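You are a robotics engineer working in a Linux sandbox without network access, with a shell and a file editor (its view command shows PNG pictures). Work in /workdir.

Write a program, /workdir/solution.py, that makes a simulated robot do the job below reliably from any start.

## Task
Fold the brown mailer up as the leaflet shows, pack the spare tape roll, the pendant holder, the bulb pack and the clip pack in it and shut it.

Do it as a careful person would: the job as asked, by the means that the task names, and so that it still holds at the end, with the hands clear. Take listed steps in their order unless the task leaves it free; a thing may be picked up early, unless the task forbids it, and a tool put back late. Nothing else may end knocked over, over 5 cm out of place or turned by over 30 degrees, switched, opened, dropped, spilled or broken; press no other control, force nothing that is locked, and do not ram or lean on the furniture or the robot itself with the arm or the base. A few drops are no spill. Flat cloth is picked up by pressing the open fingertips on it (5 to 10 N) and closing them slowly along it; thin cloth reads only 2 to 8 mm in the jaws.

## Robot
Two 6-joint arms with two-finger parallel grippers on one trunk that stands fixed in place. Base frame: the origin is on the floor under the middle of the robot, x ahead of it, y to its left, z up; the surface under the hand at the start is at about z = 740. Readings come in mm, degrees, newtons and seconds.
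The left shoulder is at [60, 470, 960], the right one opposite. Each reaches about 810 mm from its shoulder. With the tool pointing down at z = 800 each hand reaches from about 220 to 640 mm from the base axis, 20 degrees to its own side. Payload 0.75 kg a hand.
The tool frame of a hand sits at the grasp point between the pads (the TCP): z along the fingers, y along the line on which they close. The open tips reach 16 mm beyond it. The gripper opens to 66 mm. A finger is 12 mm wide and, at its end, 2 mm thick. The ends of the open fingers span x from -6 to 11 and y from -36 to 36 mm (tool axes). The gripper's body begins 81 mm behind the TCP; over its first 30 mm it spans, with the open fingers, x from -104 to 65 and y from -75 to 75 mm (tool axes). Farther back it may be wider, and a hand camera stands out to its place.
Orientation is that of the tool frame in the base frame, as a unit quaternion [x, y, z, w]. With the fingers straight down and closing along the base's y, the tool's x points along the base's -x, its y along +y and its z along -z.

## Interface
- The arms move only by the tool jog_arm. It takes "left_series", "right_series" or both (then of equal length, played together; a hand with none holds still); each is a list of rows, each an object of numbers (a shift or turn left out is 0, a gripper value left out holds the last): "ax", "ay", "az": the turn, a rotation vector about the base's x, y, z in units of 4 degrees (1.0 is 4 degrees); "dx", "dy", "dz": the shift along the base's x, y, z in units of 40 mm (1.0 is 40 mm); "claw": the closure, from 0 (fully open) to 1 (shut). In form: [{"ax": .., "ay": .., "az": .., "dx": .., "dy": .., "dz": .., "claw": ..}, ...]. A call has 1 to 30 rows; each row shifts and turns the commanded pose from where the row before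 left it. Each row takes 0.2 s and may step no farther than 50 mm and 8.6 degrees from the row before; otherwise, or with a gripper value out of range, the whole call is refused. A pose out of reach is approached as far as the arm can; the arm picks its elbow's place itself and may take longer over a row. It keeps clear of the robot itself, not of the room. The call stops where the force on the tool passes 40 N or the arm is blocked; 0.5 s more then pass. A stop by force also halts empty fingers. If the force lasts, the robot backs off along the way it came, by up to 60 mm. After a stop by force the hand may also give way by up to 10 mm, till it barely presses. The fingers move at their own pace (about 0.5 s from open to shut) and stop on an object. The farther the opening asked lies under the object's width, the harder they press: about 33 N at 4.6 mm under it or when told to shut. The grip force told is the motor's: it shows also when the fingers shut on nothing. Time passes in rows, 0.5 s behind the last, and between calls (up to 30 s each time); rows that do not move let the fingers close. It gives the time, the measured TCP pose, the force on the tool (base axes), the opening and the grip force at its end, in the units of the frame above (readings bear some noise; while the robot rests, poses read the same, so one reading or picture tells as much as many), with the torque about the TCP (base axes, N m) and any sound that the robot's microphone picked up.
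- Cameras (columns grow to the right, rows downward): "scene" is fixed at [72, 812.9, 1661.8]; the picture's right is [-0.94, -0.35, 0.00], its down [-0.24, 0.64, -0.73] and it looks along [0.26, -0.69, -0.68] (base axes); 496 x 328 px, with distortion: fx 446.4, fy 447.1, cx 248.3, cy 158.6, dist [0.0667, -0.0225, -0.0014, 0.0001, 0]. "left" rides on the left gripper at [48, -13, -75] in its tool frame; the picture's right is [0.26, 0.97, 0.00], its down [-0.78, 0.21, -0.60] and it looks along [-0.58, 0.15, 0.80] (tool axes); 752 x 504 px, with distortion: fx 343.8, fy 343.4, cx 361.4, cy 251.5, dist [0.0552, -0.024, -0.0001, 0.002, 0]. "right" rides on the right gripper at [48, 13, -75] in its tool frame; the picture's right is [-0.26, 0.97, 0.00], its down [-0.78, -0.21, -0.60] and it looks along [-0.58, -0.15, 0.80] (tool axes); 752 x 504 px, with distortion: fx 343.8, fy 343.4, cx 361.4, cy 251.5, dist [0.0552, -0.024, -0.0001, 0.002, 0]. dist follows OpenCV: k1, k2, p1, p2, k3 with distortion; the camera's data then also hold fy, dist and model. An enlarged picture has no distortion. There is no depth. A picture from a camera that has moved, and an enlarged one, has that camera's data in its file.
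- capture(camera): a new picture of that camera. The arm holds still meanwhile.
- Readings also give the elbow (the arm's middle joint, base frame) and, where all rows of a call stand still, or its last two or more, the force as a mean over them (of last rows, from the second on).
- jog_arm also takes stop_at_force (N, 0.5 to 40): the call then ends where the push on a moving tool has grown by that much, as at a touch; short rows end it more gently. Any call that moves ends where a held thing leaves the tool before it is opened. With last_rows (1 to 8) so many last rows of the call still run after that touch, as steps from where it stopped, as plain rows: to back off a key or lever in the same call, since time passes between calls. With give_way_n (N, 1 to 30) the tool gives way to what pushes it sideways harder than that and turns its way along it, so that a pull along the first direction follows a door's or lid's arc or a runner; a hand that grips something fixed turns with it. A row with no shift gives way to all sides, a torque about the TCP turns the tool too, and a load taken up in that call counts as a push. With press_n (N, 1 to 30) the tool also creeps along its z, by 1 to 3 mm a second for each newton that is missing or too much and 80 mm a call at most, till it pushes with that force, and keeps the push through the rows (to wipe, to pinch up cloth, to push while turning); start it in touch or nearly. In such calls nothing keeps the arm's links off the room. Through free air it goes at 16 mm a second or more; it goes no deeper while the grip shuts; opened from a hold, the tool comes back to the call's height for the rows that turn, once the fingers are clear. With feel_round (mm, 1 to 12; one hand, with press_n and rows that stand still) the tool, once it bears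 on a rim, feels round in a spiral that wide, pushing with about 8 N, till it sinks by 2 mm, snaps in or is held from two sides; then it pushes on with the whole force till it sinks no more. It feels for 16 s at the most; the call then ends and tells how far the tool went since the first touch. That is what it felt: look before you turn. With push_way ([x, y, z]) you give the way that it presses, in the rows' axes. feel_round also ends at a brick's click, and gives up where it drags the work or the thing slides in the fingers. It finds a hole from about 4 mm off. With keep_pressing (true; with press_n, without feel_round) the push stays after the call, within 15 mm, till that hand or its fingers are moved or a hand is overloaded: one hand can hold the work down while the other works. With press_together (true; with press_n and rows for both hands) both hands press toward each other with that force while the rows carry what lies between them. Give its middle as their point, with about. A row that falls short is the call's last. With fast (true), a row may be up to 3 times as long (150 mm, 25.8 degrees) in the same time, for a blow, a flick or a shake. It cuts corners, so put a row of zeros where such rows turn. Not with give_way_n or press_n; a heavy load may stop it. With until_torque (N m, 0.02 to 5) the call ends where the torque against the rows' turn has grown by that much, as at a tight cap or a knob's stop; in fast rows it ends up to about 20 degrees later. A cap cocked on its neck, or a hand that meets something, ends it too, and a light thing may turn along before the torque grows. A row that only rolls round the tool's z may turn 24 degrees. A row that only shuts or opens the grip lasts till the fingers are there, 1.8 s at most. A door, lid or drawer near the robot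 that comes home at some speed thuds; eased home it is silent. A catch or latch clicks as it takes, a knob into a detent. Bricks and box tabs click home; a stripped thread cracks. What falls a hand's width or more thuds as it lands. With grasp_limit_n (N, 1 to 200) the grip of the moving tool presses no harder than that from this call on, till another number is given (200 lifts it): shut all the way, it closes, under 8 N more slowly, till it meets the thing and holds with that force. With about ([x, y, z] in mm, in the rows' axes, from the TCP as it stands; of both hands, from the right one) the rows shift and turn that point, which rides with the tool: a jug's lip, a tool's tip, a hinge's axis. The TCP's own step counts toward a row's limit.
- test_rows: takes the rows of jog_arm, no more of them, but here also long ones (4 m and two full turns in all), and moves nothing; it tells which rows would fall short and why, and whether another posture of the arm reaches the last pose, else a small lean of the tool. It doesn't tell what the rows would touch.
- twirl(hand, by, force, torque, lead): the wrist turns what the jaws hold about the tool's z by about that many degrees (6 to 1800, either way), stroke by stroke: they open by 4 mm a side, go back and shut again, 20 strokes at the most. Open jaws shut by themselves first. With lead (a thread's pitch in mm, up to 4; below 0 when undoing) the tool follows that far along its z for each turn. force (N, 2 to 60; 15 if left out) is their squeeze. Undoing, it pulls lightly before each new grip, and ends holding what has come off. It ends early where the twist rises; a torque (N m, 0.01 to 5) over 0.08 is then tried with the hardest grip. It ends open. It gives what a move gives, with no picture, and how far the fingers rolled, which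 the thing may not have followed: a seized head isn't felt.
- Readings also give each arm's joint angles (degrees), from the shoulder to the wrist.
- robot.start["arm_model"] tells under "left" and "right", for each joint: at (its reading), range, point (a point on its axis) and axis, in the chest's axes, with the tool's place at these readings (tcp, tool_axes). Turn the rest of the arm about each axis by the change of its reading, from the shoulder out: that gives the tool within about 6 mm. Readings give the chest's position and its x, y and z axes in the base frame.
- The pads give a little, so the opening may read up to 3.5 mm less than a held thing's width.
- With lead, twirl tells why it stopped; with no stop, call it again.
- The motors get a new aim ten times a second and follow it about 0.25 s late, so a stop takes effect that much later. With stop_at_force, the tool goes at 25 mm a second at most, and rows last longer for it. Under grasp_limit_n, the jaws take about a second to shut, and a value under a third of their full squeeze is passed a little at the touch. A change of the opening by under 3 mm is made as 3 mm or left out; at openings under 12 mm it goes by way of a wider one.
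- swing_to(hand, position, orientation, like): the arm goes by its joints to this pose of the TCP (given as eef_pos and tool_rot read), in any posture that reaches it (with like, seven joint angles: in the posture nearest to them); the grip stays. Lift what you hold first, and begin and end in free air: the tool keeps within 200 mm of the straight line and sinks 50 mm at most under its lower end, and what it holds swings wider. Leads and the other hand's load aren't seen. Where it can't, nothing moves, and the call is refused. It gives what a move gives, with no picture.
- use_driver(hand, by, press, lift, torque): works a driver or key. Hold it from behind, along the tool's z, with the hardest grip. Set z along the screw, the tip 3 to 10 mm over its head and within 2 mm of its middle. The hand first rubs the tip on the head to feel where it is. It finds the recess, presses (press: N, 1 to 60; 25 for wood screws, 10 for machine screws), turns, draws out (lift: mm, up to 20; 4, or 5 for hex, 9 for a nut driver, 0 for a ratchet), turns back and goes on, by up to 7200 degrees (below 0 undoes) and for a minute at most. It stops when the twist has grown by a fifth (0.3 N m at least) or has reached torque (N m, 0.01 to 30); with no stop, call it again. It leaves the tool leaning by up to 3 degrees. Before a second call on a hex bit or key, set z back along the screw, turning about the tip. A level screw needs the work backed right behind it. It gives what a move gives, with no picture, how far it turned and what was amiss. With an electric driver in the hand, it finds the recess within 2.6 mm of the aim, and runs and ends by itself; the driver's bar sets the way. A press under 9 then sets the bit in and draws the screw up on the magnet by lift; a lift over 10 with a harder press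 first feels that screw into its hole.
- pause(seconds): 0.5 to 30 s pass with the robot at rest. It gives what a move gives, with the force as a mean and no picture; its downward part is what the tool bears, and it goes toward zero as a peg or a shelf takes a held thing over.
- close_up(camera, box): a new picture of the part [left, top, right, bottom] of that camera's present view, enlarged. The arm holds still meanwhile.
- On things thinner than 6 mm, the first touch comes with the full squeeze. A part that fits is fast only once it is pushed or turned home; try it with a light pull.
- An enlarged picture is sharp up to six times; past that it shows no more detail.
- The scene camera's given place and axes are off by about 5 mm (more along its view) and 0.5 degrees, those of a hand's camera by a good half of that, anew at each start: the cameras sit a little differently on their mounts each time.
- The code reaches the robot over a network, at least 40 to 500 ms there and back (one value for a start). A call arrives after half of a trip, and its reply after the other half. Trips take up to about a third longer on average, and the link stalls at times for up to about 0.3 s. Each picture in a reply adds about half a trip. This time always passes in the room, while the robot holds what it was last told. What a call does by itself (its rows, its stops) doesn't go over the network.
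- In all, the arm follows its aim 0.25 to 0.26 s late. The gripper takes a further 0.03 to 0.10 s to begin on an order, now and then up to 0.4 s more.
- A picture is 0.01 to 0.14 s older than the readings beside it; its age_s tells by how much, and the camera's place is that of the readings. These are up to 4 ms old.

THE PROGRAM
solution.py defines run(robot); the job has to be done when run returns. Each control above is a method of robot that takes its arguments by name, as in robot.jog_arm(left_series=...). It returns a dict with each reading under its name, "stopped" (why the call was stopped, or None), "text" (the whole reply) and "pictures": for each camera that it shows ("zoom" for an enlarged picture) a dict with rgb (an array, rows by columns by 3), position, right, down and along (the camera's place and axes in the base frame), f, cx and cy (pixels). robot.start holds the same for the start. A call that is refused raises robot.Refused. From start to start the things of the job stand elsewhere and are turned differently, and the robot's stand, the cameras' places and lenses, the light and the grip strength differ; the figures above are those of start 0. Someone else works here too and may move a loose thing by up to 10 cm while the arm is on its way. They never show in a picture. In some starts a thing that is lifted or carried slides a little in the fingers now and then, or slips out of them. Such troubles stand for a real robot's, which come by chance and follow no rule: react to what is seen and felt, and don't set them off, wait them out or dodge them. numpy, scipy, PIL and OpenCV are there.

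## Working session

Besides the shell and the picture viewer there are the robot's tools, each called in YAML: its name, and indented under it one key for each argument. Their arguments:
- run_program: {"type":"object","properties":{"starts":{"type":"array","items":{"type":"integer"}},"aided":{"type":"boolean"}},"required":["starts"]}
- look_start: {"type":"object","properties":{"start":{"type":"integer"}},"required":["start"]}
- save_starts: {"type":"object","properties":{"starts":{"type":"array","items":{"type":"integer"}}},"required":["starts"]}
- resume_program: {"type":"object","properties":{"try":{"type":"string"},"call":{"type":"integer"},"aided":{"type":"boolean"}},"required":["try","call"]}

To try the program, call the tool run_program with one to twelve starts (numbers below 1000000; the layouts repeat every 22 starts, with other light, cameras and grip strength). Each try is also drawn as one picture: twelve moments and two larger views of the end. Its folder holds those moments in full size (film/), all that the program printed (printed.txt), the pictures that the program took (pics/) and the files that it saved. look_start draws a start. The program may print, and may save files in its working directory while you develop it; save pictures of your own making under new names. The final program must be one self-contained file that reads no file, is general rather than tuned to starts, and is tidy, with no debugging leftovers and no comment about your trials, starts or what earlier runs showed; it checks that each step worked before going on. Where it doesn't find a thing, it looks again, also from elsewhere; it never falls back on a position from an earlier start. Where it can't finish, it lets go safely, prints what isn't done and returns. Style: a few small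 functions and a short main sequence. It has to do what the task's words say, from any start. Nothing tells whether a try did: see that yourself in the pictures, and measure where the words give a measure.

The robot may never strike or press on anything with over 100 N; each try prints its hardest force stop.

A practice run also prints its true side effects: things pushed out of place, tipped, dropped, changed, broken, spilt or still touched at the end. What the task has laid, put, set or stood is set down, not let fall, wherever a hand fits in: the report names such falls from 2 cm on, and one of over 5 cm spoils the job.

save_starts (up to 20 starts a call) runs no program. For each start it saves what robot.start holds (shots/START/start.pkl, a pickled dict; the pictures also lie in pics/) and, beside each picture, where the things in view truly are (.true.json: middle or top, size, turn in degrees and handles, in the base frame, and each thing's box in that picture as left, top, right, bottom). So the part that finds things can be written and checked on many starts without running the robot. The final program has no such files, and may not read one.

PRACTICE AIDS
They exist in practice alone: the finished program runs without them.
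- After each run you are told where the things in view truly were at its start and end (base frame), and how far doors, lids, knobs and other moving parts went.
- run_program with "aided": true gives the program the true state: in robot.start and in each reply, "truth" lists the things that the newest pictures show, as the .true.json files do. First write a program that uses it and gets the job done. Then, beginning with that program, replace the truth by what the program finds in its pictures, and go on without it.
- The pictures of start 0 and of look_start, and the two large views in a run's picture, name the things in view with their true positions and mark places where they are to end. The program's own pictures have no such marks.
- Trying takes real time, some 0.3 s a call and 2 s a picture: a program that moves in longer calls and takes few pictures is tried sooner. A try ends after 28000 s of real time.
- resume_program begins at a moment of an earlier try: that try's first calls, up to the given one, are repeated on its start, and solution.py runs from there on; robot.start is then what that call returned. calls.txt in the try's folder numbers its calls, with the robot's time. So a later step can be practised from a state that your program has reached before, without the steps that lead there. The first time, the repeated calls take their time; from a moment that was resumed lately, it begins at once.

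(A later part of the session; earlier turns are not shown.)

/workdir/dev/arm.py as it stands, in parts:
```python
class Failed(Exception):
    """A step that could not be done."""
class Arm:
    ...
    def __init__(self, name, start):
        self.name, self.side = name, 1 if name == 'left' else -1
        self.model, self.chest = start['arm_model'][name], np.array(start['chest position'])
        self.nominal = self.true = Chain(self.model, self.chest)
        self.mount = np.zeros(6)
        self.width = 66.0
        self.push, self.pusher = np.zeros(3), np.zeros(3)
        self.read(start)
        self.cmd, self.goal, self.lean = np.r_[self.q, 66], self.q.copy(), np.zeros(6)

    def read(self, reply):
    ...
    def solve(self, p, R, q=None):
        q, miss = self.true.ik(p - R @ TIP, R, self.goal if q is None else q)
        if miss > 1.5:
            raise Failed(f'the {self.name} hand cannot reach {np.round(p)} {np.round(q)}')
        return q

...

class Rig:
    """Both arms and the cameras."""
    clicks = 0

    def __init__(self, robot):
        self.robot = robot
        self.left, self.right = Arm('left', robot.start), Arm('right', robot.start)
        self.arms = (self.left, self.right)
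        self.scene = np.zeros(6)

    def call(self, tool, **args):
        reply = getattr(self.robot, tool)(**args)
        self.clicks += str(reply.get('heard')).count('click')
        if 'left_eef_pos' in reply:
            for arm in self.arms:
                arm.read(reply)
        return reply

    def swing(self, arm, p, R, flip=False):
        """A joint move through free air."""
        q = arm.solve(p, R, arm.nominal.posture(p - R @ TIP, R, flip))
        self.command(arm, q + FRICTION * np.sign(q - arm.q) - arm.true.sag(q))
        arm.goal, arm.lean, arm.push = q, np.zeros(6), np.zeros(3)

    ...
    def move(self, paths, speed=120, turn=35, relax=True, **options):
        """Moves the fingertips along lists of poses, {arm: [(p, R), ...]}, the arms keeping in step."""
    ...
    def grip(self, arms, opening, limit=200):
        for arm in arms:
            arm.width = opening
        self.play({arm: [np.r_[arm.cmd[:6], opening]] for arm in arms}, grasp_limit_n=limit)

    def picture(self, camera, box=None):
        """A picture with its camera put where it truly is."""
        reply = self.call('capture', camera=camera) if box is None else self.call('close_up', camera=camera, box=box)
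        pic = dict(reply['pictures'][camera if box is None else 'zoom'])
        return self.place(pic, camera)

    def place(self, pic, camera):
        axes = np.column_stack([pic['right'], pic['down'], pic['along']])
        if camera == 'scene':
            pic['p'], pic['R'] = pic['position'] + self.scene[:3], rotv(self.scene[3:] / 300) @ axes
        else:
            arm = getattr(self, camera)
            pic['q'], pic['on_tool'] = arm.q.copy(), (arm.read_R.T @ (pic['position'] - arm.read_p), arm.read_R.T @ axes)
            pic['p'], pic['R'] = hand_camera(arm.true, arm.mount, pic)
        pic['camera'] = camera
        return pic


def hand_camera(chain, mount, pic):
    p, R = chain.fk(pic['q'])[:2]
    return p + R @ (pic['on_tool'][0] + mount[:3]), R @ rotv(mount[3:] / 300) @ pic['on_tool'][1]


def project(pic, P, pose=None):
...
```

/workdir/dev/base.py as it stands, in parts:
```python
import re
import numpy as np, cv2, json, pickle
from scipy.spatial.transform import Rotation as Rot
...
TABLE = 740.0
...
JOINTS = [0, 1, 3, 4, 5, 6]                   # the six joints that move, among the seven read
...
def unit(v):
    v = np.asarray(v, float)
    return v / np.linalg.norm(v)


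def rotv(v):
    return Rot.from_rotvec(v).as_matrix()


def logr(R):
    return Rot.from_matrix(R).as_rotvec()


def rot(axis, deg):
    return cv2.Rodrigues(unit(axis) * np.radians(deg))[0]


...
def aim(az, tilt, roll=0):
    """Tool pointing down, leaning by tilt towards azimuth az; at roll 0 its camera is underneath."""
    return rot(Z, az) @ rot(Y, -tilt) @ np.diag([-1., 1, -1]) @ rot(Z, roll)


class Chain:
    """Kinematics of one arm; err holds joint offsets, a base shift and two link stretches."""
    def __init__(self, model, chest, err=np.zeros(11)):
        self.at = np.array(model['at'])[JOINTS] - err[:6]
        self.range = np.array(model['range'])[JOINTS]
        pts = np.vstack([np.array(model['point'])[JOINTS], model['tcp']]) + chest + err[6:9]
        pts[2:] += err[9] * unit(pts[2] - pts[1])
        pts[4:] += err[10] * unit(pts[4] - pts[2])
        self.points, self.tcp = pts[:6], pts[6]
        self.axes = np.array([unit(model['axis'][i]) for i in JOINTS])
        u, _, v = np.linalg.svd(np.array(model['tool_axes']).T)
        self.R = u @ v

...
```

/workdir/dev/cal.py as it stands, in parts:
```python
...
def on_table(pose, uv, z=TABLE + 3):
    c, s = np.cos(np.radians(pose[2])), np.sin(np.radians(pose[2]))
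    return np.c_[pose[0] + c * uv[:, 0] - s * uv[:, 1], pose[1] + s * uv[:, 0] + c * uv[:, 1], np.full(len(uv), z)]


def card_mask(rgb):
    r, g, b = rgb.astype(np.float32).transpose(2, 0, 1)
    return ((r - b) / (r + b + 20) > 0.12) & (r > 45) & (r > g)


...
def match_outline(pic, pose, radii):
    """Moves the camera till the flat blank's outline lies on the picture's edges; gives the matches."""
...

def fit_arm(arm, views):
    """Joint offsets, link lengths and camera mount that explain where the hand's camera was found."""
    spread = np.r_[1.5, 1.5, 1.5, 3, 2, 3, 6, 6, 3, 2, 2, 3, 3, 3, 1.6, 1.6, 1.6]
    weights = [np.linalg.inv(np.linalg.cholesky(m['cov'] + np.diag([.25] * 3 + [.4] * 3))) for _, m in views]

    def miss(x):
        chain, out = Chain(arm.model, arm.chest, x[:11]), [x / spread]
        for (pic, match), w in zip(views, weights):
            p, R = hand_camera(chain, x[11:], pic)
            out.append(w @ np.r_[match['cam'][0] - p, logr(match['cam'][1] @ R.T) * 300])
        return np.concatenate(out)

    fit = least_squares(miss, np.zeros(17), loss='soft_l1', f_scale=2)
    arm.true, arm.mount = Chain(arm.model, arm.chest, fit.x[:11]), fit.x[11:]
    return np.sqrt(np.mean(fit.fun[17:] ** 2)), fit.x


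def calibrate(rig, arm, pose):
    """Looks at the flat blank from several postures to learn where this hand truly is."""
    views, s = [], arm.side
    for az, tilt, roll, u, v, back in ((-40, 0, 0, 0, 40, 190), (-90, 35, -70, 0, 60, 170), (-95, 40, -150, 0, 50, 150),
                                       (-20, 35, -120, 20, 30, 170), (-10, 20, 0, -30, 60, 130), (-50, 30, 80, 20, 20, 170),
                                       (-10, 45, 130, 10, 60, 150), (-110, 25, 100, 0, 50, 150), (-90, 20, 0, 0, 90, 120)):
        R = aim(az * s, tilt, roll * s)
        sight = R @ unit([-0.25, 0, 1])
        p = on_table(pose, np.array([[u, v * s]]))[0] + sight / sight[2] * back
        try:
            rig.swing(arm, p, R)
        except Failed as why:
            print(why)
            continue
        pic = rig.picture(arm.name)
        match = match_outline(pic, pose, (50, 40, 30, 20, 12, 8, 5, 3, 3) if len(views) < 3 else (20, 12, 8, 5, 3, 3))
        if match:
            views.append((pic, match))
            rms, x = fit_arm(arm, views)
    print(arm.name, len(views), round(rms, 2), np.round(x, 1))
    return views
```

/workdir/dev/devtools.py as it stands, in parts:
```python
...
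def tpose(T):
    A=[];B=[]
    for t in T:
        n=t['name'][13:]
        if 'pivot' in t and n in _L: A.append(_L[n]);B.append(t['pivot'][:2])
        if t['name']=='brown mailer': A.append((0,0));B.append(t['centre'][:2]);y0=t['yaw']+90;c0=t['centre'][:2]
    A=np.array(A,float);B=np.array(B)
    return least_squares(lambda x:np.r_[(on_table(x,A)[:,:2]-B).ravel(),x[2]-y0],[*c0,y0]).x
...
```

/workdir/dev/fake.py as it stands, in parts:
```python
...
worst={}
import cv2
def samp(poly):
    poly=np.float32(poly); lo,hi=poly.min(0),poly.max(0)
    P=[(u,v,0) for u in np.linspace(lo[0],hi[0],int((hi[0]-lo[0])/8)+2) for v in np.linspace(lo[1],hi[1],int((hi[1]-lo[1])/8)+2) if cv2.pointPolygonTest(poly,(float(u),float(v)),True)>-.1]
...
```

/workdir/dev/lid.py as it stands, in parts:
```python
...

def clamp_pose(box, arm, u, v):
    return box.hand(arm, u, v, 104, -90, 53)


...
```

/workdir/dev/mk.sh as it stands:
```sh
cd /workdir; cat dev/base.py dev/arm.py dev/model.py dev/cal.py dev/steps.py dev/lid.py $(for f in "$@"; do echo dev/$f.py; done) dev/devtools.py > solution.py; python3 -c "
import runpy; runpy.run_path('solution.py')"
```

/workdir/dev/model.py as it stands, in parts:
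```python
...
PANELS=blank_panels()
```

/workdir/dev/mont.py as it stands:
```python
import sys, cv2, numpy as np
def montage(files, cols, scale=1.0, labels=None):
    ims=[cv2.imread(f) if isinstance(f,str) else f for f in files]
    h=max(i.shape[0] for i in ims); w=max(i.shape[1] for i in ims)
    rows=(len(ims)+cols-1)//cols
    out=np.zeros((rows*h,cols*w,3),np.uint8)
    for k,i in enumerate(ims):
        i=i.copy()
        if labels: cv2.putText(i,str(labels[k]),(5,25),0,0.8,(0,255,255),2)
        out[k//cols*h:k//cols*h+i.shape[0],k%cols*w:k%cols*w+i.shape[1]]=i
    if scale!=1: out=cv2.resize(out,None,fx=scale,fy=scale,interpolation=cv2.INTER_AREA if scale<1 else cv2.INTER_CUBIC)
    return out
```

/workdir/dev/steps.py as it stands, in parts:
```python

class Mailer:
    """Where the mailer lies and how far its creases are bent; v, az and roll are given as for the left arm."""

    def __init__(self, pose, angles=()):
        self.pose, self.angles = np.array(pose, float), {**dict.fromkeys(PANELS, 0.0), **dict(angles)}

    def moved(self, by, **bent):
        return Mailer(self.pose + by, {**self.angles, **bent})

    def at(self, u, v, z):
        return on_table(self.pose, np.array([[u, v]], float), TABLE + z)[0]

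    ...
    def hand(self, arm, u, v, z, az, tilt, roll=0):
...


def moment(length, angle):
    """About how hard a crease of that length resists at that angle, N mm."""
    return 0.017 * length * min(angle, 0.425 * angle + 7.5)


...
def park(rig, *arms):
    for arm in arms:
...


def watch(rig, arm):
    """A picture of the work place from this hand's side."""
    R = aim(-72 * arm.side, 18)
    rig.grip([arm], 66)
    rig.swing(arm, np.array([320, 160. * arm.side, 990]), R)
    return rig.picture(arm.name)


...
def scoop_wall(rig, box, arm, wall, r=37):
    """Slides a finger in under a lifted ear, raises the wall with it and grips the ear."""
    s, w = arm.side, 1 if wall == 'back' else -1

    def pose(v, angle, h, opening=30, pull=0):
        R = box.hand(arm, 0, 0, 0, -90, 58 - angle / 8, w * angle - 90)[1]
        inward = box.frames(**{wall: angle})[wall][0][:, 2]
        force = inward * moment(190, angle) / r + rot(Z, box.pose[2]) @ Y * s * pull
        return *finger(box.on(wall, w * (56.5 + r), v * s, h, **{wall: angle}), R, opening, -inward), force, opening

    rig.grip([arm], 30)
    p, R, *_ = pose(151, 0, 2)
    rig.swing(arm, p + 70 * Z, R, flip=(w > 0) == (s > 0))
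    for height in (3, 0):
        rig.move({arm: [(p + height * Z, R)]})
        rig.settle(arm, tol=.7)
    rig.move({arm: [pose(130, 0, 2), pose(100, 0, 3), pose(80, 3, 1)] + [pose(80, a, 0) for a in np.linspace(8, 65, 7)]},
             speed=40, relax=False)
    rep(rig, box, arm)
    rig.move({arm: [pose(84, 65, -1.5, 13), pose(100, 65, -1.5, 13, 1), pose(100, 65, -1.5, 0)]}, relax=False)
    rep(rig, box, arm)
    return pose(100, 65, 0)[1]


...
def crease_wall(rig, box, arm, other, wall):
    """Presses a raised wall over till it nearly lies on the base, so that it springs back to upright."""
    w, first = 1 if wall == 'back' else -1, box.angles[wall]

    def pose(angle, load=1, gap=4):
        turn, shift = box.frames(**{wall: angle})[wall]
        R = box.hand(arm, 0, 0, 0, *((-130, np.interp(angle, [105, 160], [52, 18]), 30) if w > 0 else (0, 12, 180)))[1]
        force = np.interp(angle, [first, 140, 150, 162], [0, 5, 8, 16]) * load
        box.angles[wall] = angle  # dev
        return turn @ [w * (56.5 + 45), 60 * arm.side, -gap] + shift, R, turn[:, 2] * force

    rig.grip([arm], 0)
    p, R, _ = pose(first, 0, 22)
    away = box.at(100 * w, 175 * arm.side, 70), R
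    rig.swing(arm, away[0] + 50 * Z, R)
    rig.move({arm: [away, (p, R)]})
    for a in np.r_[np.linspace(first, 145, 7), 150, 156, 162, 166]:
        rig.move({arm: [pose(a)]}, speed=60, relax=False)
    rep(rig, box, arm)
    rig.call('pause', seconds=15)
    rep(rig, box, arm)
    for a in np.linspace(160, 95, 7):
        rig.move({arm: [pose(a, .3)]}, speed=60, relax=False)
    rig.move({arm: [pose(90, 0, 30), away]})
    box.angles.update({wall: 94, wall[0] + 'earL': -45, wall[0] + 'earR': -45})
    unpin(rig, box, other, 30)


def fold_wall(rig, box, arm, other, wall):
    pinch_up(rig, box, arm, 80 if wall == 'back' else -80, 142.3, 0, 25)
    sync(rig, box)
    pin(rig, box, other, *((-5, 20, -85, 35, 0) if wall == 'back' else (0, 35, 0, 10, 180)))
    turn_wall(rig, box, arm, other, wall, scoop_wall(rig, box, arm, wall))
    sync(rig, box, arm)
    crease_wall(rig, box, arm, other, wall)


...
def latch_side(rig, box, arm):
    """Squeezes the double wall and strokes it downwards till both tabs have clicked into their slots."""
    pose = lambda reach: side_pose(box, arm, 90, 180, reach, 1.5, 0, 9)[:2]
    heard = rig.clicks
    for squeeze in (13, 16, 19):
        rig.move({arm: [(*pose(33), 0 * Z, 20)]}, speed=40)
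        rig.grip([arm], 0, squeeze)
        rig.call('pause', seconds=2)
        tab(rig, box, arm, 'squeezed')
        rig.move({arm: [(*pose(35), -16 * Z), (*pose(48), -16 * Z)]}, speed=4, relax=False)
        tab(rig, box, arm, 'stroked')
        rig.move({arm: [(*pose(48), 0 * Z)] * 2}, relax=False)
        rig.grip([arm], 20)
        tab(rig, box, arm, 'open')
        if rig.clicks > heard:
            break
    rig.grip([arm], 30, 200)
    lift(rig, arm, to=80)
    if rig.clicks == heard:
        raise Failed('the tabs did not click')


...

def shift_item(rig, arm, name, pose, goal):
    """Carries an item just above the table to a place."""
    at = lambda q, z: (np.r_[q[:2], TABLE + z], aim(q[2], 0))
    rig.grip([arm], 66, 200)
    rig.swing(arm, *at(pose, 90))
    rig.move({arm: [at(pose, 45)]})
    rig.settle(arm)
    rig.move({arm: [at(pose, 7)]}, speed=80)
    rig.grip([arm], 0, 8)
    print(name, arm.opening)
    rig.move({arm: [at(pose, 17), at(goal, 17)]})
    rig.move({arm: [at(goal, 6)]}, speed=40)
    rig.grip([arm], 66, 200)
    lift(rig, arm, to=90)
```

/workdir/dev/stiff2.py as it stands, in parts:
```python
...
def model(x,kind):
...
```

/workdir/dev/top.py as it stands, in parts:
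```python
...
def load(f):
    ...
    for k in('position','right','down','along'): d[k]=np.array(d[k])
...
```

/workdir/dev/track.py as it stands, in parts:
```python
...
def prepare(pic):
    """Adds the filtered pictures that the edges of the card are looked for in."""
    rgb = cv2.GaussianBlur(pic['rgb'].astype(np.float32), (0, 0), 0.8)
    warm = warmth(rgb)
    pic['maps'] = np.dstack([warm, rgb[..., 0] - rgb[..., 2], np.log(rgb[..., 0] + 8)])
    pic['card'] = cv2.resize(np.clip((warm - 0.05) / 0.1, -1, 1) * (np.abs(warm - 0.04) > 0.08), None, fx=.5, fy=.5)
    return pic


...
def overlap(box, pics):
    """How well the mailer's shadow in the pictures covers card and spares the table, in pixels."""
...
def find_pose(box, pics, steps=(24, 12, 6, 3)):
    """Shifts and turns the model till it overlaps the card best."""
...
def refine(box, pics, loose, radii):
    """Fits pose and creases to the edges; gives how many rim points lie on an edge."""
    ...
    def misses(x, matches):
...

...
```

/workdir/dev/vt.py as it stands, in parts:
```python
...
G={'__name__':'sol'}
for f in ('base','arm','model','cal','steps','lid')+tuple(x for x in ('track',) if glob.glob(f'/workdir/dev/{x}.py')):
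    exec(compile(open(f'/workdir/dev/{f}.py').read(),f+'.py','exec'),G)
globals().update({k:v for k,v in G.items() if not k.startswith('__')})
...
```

View /workdir/v/a.png

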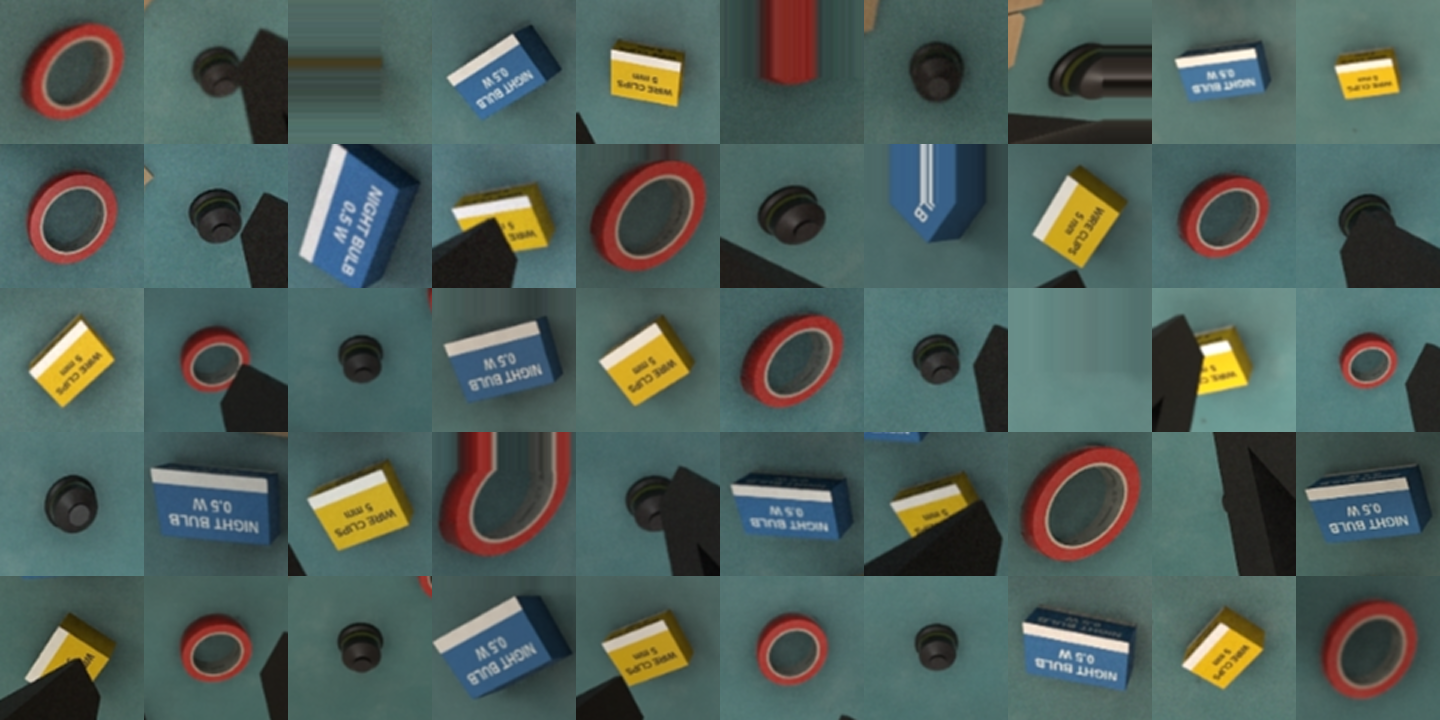

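```bash
cd /workdir && cat > dev/items.py <<'E'


def turned(*rings):
    """Points on a round thing, from (diameter, height) rings."""
    a = np.linspace(0, 2 * np.pi, 32, endpoint=False)
    return np.vstack([np.c_[d / 2 * np.cos(a), d / 2 * np.sin(a), 0 * a + z] for d, z in rings])


def block(length, width, height):
    return np.array([(x * length / 2, y * width / 2, z) for x in (-1, 1) for y in (-1, 1) for z in (0, height)])


SHAPES = {'tape roll': turned((49, 0), (49, 17)), 'pendant holder': turned((38, 0), (38, 4), (31, 23), (12, 32)),
          'bulb pack': block(56, 30, 30), 'clip pack': block(50, 36, 22)}


def item_masks(rgb, name):
    """The pixels of the item's own colour, and these together with the white of a label."""
    r, g, b = cv2.GaussianBlur(rgb.astype(np.float32), (0, 0), 0.7).transpose(2, 0, 1)
    level = np.median(g[g > 1.2 * r]) if (g > 1.2 * r).any() else 110
    own = {'tape roll': r > 1.9 * g + 4, 'bulb pack': (b > 1.2 * g + 2) & (b > 1.6 * r),
           'clip pack': (g > 2.2 * b + 4) & (r > 0.95 * g) & (r < 1.45 * g),
           'pendant holder': (g < 0.6 * level) & (g < 1.12 * r + 2) & (r < 1.25 * b + 5)}[name]
    white = (r > 1.15 * level) & (b > 0.8 * r) & ('pack' in name)
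    return own, cv2.morphologyEx(np.uint8(own | white), cv2.MORPH_CLOSE, np.ones((5, 5)))


def below(pic, pixel, z):
    """Where the ray through a pixel is at a height over the table."""
    ray = pic['R'] @ [(pixel[0] - pic['cx']) / pic['f'], (pixel[1] - pic['cy']) / pic['f'], 1]
    return pic['p'] + ray * (TABLE + z - pic['p'][2]) / min(ray[2], -1e-3)


def fit_item(pic, name, outline, floor):
    """The pose at which the item's shape fills an outline best, and by how many mm it misses."""
    a = np.linspace(0, 2 * np.pi, 24, endpoint=False)
    ways, shape = np.array([np.cos(a), np.sin(a)]), SHAPES[name]
    extent, p = (outline @ ways).max(0) + 0.5, below(pic, outline.mean(0), floor + shape[:, 2].mean())
    scale = np.linalg.norm(p - pic['p']) / pic['f']

    def miss(pose):
        points = on_table(pose, shape, TABLE + floor) + shape * Z
        return np.r_[((project(pic, points) @ ways).max(0) - extent) * scale, pose[2] * 1e-4]

    fit = min((least_squares(miss, [*p[:2], yaw], loss='soft_l1') for yaw in ((-60, 0, 60) if 'pack' in name else (0,))),
              key=lambda fit: fit.cost)
    return fit.x, np.sqrt(np.mean(fit.fun ** 2)) - 0.5 * scale


def find_item(pic, name, floor=0):
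    """The item's (x, y, turn), or None if the picture does not show the whole of it."""
    own, mask = item_masks(pic['rgb'], name)
    best, least = None, 2.5
    for outline in cv2.findContours(mask, cv2.RETR_EXTERNAL, cv2.CHAIN_APPROX_NONE)[0]:
        (x, y, w, h), outline = cv2.boundingRect(outline), outline[:, 0].astype(float)
        p = below(pic, outline.mean(0), 15)
        size = max(w, h) * np.linalg.norm(p - pic['p']) / pic['f']
        if 25 < size < 130 and 200 < p[0] < 680 and abs(p[1]) < 650 and own[y:y + h, x:x + w].mean() > 0.12:
            pose, miss = fit_item(pic, name, outline, floor)
            if miss < least:
                best, least = pose, miss
    return best


def find_blank(pic):
    """The flat blank, as a picture of the whole table shows it."""
    _, labels, stats, centres = cv2.connectedComponentsWithStats(np.uint8(card_mask(pic['rgb'])))
    spots = [(stat[4], below(pic, centre, 0)) for stat, centre in zip(stats[1:], centres[1:])]
    spots = [p for _, p in sorted(spots, key=lambda spot: -spot[0]) if 200 < p[0] < 620 and abs(p[1]) < 450]
    guesses = [Mailer([*(p - rot(Z, yaw) @ X * 45)[:2], yaw]) for p in spots[:1] for yaw in range(-150, 181, 30)]
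    for box in guesses:
        find_pose(box, [prepare(pic)])
    box = max(guesses, key=lambda box: overlap(box, [pic]), default=None)
    if box and refine(box, [pic], (), (5, 4, 3, 3)) > 80:
        return Mailer(box.pose)
E
sed -i "s/tuple(x for x in ('track',)/tuple(x for x in ('track','items')/" dev/vt.py
cat > dev/ti.py <<'E'
import sys; sys.path.insert(0,'/workdir/dev')
from vt import *
import json
np.set_printoptions(precision=1,suppress=True)
for s in map(int,sys.argv[1:]):
    d=pickle.load(open(f'/workdir/shots/{s}/start.pkl','rb')); out=[]
    for cam in ('scene','left','right'):
        pic=dict(d['pictures'][cam]); pic['p']=pic['position']; pic['R']=np.c_[pic['right'],pic['down'],pic['along']]
        T={t['name'].replace('spare ',''):t for t in json.load(open(f'/workdir/shots/{s}/pics/000_{cam}.true.json'))['things']}
        if cam=='scene':
            t=time.time(); b=find_blank(pic); m=T.get('brown mailer')
            out.append(f"blank {None if b is None else (b.pose-[*m['centre'][:2],m['yaw']+90] if m else b.pose)} {time.time()-t:.1f}s")
        for n in SHAPES:
            p=find_item(pic,n); t=T.get(n)
            if t and 'box' in t or p is not None:
                out.append(f"{cam[0]}{n[:1]}:"+('MISS' if p is None else f'?{p}' if not t else f"{np.hypot(*(p[:2]-t['centre'][:2])):.0f}"+(f"/{(p[2]-t['yaw']+90)%180-90:.0f}" if 'pack' in n else '')))
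    print(s,*out)
E
python3 dev/ti.py $(seq 0 21)
```

```text
0 blank [ 6.2 -6.6 -0. ] 1.0s st:MISS sp:189 sb:MISS sc:MISS lt:14 lp:MISS lc:MISS rb:21/3 rc:23/3
1 blank [ 6.6 -7.4 -0.2] 0.9s st:MISS sp:12 sb:MISS lt:MISS lp:7 rp:MISS rb:27/2 rc:37/5
2 blank [ 18.2 -11.6  -0.6] 1.2s st:MISS sp:23 sb:24/-1 lt:20 lp:MISS rb:16/-0 rc:MISS
3 blank [-6.7  6.3  0.6] 0.9s st:MISS sp:11 sc:10/-9 lt:20 lp:26 rb:MISS rc:28/-1
4 blank [-1.7  8.7 -0.3] 1.0s st:MISS sp:MISS sb:6/0 sc:9/-2 lt:8 lp:MISS rc:6/1
5 blank [-2.3 -3.4 -0.1] 1.0s st:MISS sp:MISS sb:4/-0 sc:5/-1 lt:13 lp:14 rb:23/0 rc:24/-2
6 blank [-6.4 -2.7 -0.1] 0.9s st:MISS sp:14 sb:4/-2 sc:7/-2 lt:22 lp:21 rb:MISS rc:MISS
7 blank [-0.2 -6.4 -0.3] 0.9s st:MISS sp:6 sb:MISS sc:10/1 lt:34 lp:31 rb:8/3 rc:11/1
8 blank [-1.5  1.4  0.2] 0.9s sb:3/-0 sc:MISS lt:MISS lp:MISS rb:19/5 rc:MISS
9 blank [0.8 7.8 0.2] 0.9s st:7 sp:9 sc:4/-12 lt:12 lp:MISS rb:7/-1 rc:MISS
10 blank [ 3.7 -2.8  0.4] 0.9s st:4 sp:5 sb:11/-0 sc:MISS lt:10 lp:9 rb:9/3 rc:10/-0
11 blank [ 9.4 15.5  0.1] 1.0s st:MISS sp:131 sb:17/6 sc:MISS lt:9 lp:17 rb:13/2 rc:11/2
12 blank [ 4.8 -1.6  0.5] 0.9s st:MISS sp:4 lt:24 lp:17 rb:MISS rc:30/1
13 blank [-5.6 -5.3  0.1] 1.0s st:MISS sp:20 sb:MISS sc:9/-3 lt:19 lp:13 lc:MISS rb:19/-2
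14 blank [ 5.8 -9.7 -0. ] 0.8s st:MISS sp:MISS sb:19/-2 lt:MISS lp:28 rb:15/1 rc:MISS
15 blank [-0.1 12.1  0.6] 0.9s st:MISS sp:19 sb:10/-0 sc:12/-3 lt:46 lp:43 rb:MISS rc:9/-1
16 blank [ 4.5 -0.6 -0.1] 0.8s st:MISS sp:255 sb:MISS sc:MISS lt:11 lp:22 rb:9/-1 rc:9/0
17 blank [ 3.7 -3.9 -0.6] 0.9s st:MISS sp:12 sb:3/1 sc:1/1 lt:14 lp:4 rc:10/-1
18 blank [ 1.9  9.2 -0.2] 0.9s st:MISS sp:85 sc:15/-7 lt:16 lp:16 rb:1/-2 rc:MISS
19 blank [ 5.9 -8.3 -0.2] 0.8s st:MISS sp:85 sb:MISS sc:MISS lt:4 rp:MISS rb:23/-1 rc:43/1
20 blank [ -3.9 -10.2  -0.2] 0.9s st:MISS sp:11 sb:MISS sc:21/-2 lt:3 lp:11 lc:MISS rb:54/-2 rc:MISS
21 blank [ 6.3 -3.9 -0.2] 0.9s st:MISS sp:8 sb:10/-3 sc:MISS lt:17 lp:21 rb:20/0 rc:23/2
```

```bash
cd /workdir && python3 - <<'E'
import pickle,glob,json,numpy as np
for r in ('052','055','057'):
    L=pickle.load(open(glob.glob(f'runs/{r}_*')[0]+'/log.pkl','rb'))
    for i,(n,k,a,o) in enumerate(L):
        if a.get('grasp_limit_n')==7:
            h='left' if 'left_series' in a else 'right'; print(r,n,'pinch',[x[3].get(h+'_opening') for x in L[i:i+3]],end='; ')
        for h in('left','right'):
            s=a.get(h+'_series')
            if s and len(s)>1 and s[-1]['claw']==1 and s[0]['claw']<.9: print(r,n,'shut',o[h+'_opening'],o[h+'_grasp_force'],end='; ')
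        if k=='jog_arm' and len(a.get('left_series',[]))==1 and a['left_series'][0]['claw']==1: print(n,'g0',o['left_opening'],end='; ')
    print()
names=set()
for s in range(22):
    T={}
    for cam in('scene','left','right'):
        T.update({t['name']:t for t in json.load(open(f'shots/{s}/pics/000_{cam}.true.json'))['things']})
    names|=set(T)
    d=lambda a,b:round(float(np.hypot(*np.subtract(T[a]['centre'],T[b]['centre'])[:2]))) if a in T and b in T else None
    m=T['brown mailer']
    print(s,[int(x) for x in m['centre'][:2]],int(m['yaw']+90),d('spare tape roll','pendant holder'),d('bulb pack','clip pack'),end=' | ')
print([n for n in names if 'mailer' not in n])
E
```

```text
73 g0 48.5; 87 g0 30.8; 102 g0 0.0; 052 129 pinch [60.0, 56.8, None]; 052 148 pinch [60.6, 56.8, None]; 052 169 pinch [59.9, 58.0, None]; 052 204 shut 2.3 27.2; 224 g0 0.0; 228 g0 0.0; 229 g0 0.0; 230 g0 0.0; 234 g0 0.0; 235 g0 0.0; 236 g0 0.0; 237 g0 0.0; 242 g0 0.0; 243 g0 0.0; 244 g0 0.0; 245 g0 0.0; 246 g0 0.0; 247 g0 0.0; 259 g0 0.0; 
055 130 pinch [60.2, 58.3, None]; 055 151 pinch [60.2, 58.5, None]; 055 172 pinch [60.2, 58.1, None]; 055 207 shut 2.9 27.1; 229 g0 0.0; 233 g0 0.0; 234 g0 0.0; 235 g0 0.0; 239 g0 0.0; 240 g0 0.0; 241 g0 0.0; 242 g0 0.0; 247 g0 0.0; 248 g0 0.0; 249 g0 0.0; 250 g0 0.0; 251 g0 0.0; 252 g0 0.0; 264 g0 0.0; 283 g0 0.0; 055 309 pinch [61.4, 59.1, None]; 055 337 shut 2.7 26.8; 359 g0 0.0; 363 g0 0.0; 364 g0 0.0; 365 g0 0.0; 366 g0 0.0; 367 g0 0.0; 368 g0 0.0; 369 g0 0.0; 370 g0 0.0; 371 g0 0.0; 372 g0 0.0; 376 g0 0.0; 377 g0 0.0; 378 g0 0.0; 379 g0 0.0; 380 g0 0.0; 381 g0 0.0; 382 g0 0.0; 403 g0 0.0; 407 g0 0.0; 408 g0 0.0; 409 g0 0.0; 410 g0 0.0; 411 g0 0.0; 412 g0 0.0; 413 g0 0.0; 414 g0 0.0; 415 g0 0.0; 416 g0 0.0; 417 g0 0.0; 421 g0 0.0; 425 g0 0.0; 426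 g0 0.0; 427 g0 0.0; 428 g0 0.0; 429 g0 0.0; 430 g0 0.0; 431 g0 0.0; 432 g0 0.0; 433 g0 0.0; 434 g0 0.0; 435 g0 0.0; 542 g0 10.6; 551 g0 8.4; 560 g0 8.4; 
057 139 pinch [64.4, 57.8, None]; 057 160 pinch [61.0, 59.3, None]; 057 181 pinch [59.5, 57.6, None]; 057 217 shut 2.3 27.3; 238 g0 0.0; 242 g0 0.0; 243 g0 0.0; 244 g0 0.0; 248 g0 0.0; 249 g0 0.0; 250 g0 0.0; 251 g0 0.0; 256 g0 0.0; 257 g0 0.0; 258 g0 0.0; 259 g0 0.0; 260 g0 0.0; 261 g0 0.0; 273 g0 0.0; 057 301 pinch [61.8, 59.3, None]; 
0 [358, -53] -22 190 112 | 1 [351, 22] -1 223 163 | 2 [385, -14] -30 130 122 | 3 [339, -46] -20 138 145 | 4 [377, -142] 5 96 230 | 5 [331, -2] -26 97 73 | 6 [333, -27] 15 213 230 | 7 [347, -49] -21 130 76 | 8 [358, -41] -34 215 77 | 9 [353, -7] 23 274 83 | 10 [369, -35] -26 98 145 | 11 [341, 20] 22 133 116 | 12 [327, -6] -5 99 128 | 13 [342, -2] 11 236 96 | 14 [333, 39] 1 232 169 | 15 [334, 21] -29 160 121 | 16 [319, -15] -8 256 121 | 17 [361, -25] -22 99 141 | 18 [337, 35] -6 86 181 | 19 [333, 6] 12 86 261 | 20 [371, -36] -29 175 145 | 21 [332, 23] 2 94 97 | ['bulb pack', 'spare tape roll', 'pendant holder', 'clip pack']
```

```bash
cd /workdir && python3 - <<'E'
import sys; sys.path.insert(0,'dev')
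from vt import *
from mont import montage
ims=[]
xs,ys=np.meshgrid(np.arange(900,180,-4.),np.arange(500,-500,-4.),indexing='ij')
for s in range(22):
    d=pickle.load(open(f'shots/{s}/start.pkl','rb')); pic=dict(d['pictures']['scene']); pic['p']=pic['position']; pic['R']=np.c_[pic['right'],pic['down'],pic['along']]
    q=np.float32(project(pic,np.dstack([xs,ys,0*xs+740]))); im=cv2.remap(pic['rgb'][...,::-1].copy(),q,None,1)
    P=np.vstack([on_table([350,0,0],np.array(PANELS[n][3])) for n in('tuck','lid','wingL','wingR')])
    for p in P: cv2.circle(im,(int((500-p[1])/4),int((900-p[0])/4)),1,(0,0,255),-1)
    ims.append(im)
cv2.imwrite('v/a.png',montage(ims,6,1,list(range(22))))
E
```

```text
(no output)
```

View /workdir/v/a.png

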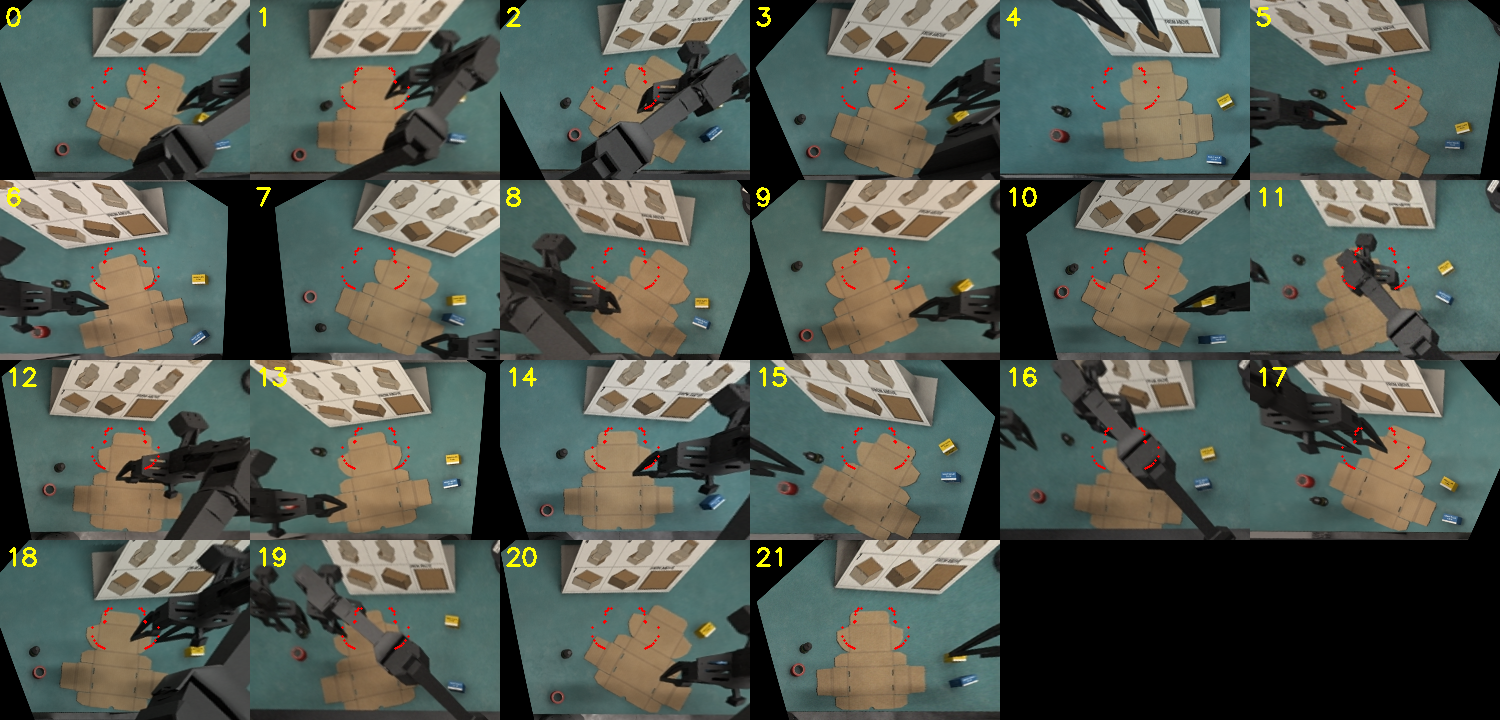

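```bash
cd /workdir && ls dev/items.py && cp -r dev /workdir/dev_ctx6 2>/dev/null; python3 - <<'E'
import re
s=open('dev/steps.py').read()
# the Mailer model moves to its own file, ahead of the vision code
i,j=s.index('class Mailer:'),s.index('def moment(')
open('dev/mailer.py','w').write('\n\n'+s[i:j].rstrip()+'\n')
s='\n\n'+s[j:]
s=re.sub(r'^ *(rep|tab)\(.*\n','',s,flags=re.M)
def cut(name):
    global s
    s=re.sub(r'def %s\(.*?(?=\n\n\ndef |\n\n\nITEMS|\Z)'%name,'',s,flags=re.S,count=1)
for n in('centre','fold_wall','shift_item'): cut(n)
s=re.sub(r'ITEMS = .*\n','',s); s=re.sub(r'\n{4,}','\n\n\n',s).rstrip()+'\n'
s=s.replace("R = box.hand(arm, 0, 0, 0, -90, 58 - angle / 8, w * angle - 90)[1]","R = box.hand(arm, 0, 0, 0, -90, 56 - angle / 10, w * angle - 90)[1]")
s=s.replace("""    return pose(100, 65, 0)[1]
""","""    if arm.opening < 1:
        raise Failed(f'the ear of the {wall} wall is not in the grip')
    return pose(100, 65, 0)[1]
""")
s=s.replace("""    for a in np.r_[np.linspace(first, 145, 7), 150, 156, 162, 166]:
        rig.move({arm: [pose(a)]}, speed=60, relax=False)
""","""    for a in np.r_[np.linspace(first, 145, 7), 150, 156, 162, 166]:
        rig.move({arm: [pose(a)]}, speed=60, relax=False)
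""")
s=s.replace("""    if rig.clicks == heard:
        raise Failed('the tabs did not click')
""","""    box.angles.update({panel + 'RL'[arm.side > 0]: 89 for panel in ('outer', 'top', 'inner', 'bear', 'fear')})
    if rig.clicks == heard:
        raise Failed('the tabs did not click')
""")
s=s.replace("""    rig.grip([arm], 66)
    rig.swing(arm, np.array([320, 160. * arm.side, 990]), R)
    return rig.picture(arm.name)
""","""    rig.grip([arm], 66)
    rig.swing(arm, np.array([320, 160. * arm.side, 990]), R)
    return prepare(rig.picture(arm.name))
""")
open('dev/steps.py','w').write(s)
s=open('dev/lid.py').read()
s=re.sub(r'^ *(rep|tab)\(.*\n','',s,flags=re.M)
s='\n\n'+s[s.index('def clamp_pose'):]
open('dev/lid.py','w').write(s)
s=open('dev/cal.py').read()
s=s[:s.index('def fit_arm')]+'''def fit_arm(arm, views):
    """Joint offsets, base shift, link lengths and camera mount that explain where the hand's camera was found."""
    spread = np.r_[1.7, 1.5, 1.5, 3, 2, 3, 14, 14, 3, 2, 2, 3, 3, 3, 1.6, 1.6, 1.6]
    weights = [np.linalg.inv(np.linalg.cholesky(m['cov'] + np.diag([.25] * 3 + [.4] * 3))) for _, m in views]

    def miss(x):
        chain, out = Chain(arm.model, arm.chest, x[:11]), [x / spread]
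        for (pic, match), w in zip(views, weights):
            p, R = hand_camera(chain, x[11:], pic)
            out.append(w @ np.r_[match['cam'][0] - p, logr(match['cam'][1] @ R.T) * 300])
        return np.concatenate(out)

    fit = least_squares(miss, np.zeros(17), loss='soft_l1', f_scale=2)
    arm.true, arm.mount = Chain(arm.model, arm.chest, fit.x[:11]), fit.x[11:]
    return np.sqrt(np.mean(fit.fun[17:] ** 2))


def calibrate(rig, arm, box):
    """Looks at the flat blank from several postures to learn where this hand truly is; tells whether they agree."""
    views, misfit, s = [], 0, arm.side
    for az, tilt, roll, u, v, back in ((-40, 0, 0, 0, 40, 190), (-90, 35, -70, 0, 60, 170), (-95, 40, -150, 0, 50, 150),
                                       (-20, 35, -120, 20, 30, 170), (-10, 20, 0, -30, 60, 130), (-50, 30, 80, 20, 20, 170),
                                       (-10, 45, 130, 10, 60, 150), (-110, 25, 100, 0, 50, 150), (-90, 20, 0, 0, 90, 120)):
        R = aim(az * s, tilt, roll * s)
        sight = R @ unit([-0.25, 0, 1])
        p = box.at(0, 0, 3) + [u, v * s, 0] + sight / sight[2] * back
        try:
            rig.swing(arm, p, R)
        except Failed:
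            continue
        pic = rig.picture(arm.name)
        match = match_outline(pic, box.pose, (50, 40, 30, 20, 12, 8, 5, 3, 3)[3 * (len(views) > 2):])
        if match:
            views.append((pic, match))
            misfit = fit_arm(arm, views)
    park(rig, arm)
    return len(views) > 4 and misfit < 1.5
'''
open('dev/cal.py','w').write(s)
s=open('dev/arm.py').read() if 'class Rig' in open('dev/arm.py').read() else None
for f in('base','arm'):
    s=open(f'dev/{f}.py').read()
    s=s.replace("        self.at = np.array(model['at'])[JOINTS] - err[:6]\n","        self.err, self.at = err, np.array(model['at'])[JOINTS] - err[:6]\n")
    s=s.replace("        self.scene = np.zeros(6)\n","")
    s=s.replace("""    def picture(self, camera, box=None):
        \"\"\"A picture with its camera put where it truly is.\"\"\"
        reply = self.call('capture', camera=camera) if box is None else self.call('close_up', camera=camera, box=box)
        pic = dict(reply['pictures'][camera if box is None else 'zoom'])
        return self.place(pic, camera)

    def place(self, pic, camera):
""","""    def picture(self, camera):
        \"\"\"A picture with its camera put where it truly is.\"\"\"
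        pic = dict(self.call('capture', camera=camera)['pictures'][camera])
""")
    s=s.replace("pic['p'], pic['R'] = pic['position'] + self.scene[:3], rotv(self.scene[3:] / 300) @ axes","pic['p'], pic['R'] = pic['position'], axes")
    s=s.replace("        pic['camera'] = camera\n","")
    s=s.replace("import numpy as np, cv2, json, pickle","\nimport cv2\nimport numpy as np")
    s=s.replace("cannot reach {np.round(p)} {np.round(q)}","cannot reach {np.round(p)}")
    open(f'dev/{f}.py','w').write(s)
E
grep -n "^def \|^class " dev/steps.py dev/lid.py | awk -F'[ (]' '{printf $2" "}'; echo; cat dev/model.py | head -3; grep -n "def flat_outline" dev/*.py
```

```text
dev/items.py
moment finger touching lift park watch press drag pin unpin pinch_up scoop_wall turn_wall crease_wall fold_ear stand_wall side_pose scoop_side roll_side latch_side press_side hold_side leave_side clamp_pose fold_wing fold_tuck pin_side shut_lid 
TABLE=740.0
def mirror(pts): return [(u,-v) for u,v in pts[::-1]]
def both(pts): return pts+mirror(pts)
dev/cal.py:3:def flat_outline(step=3):
```

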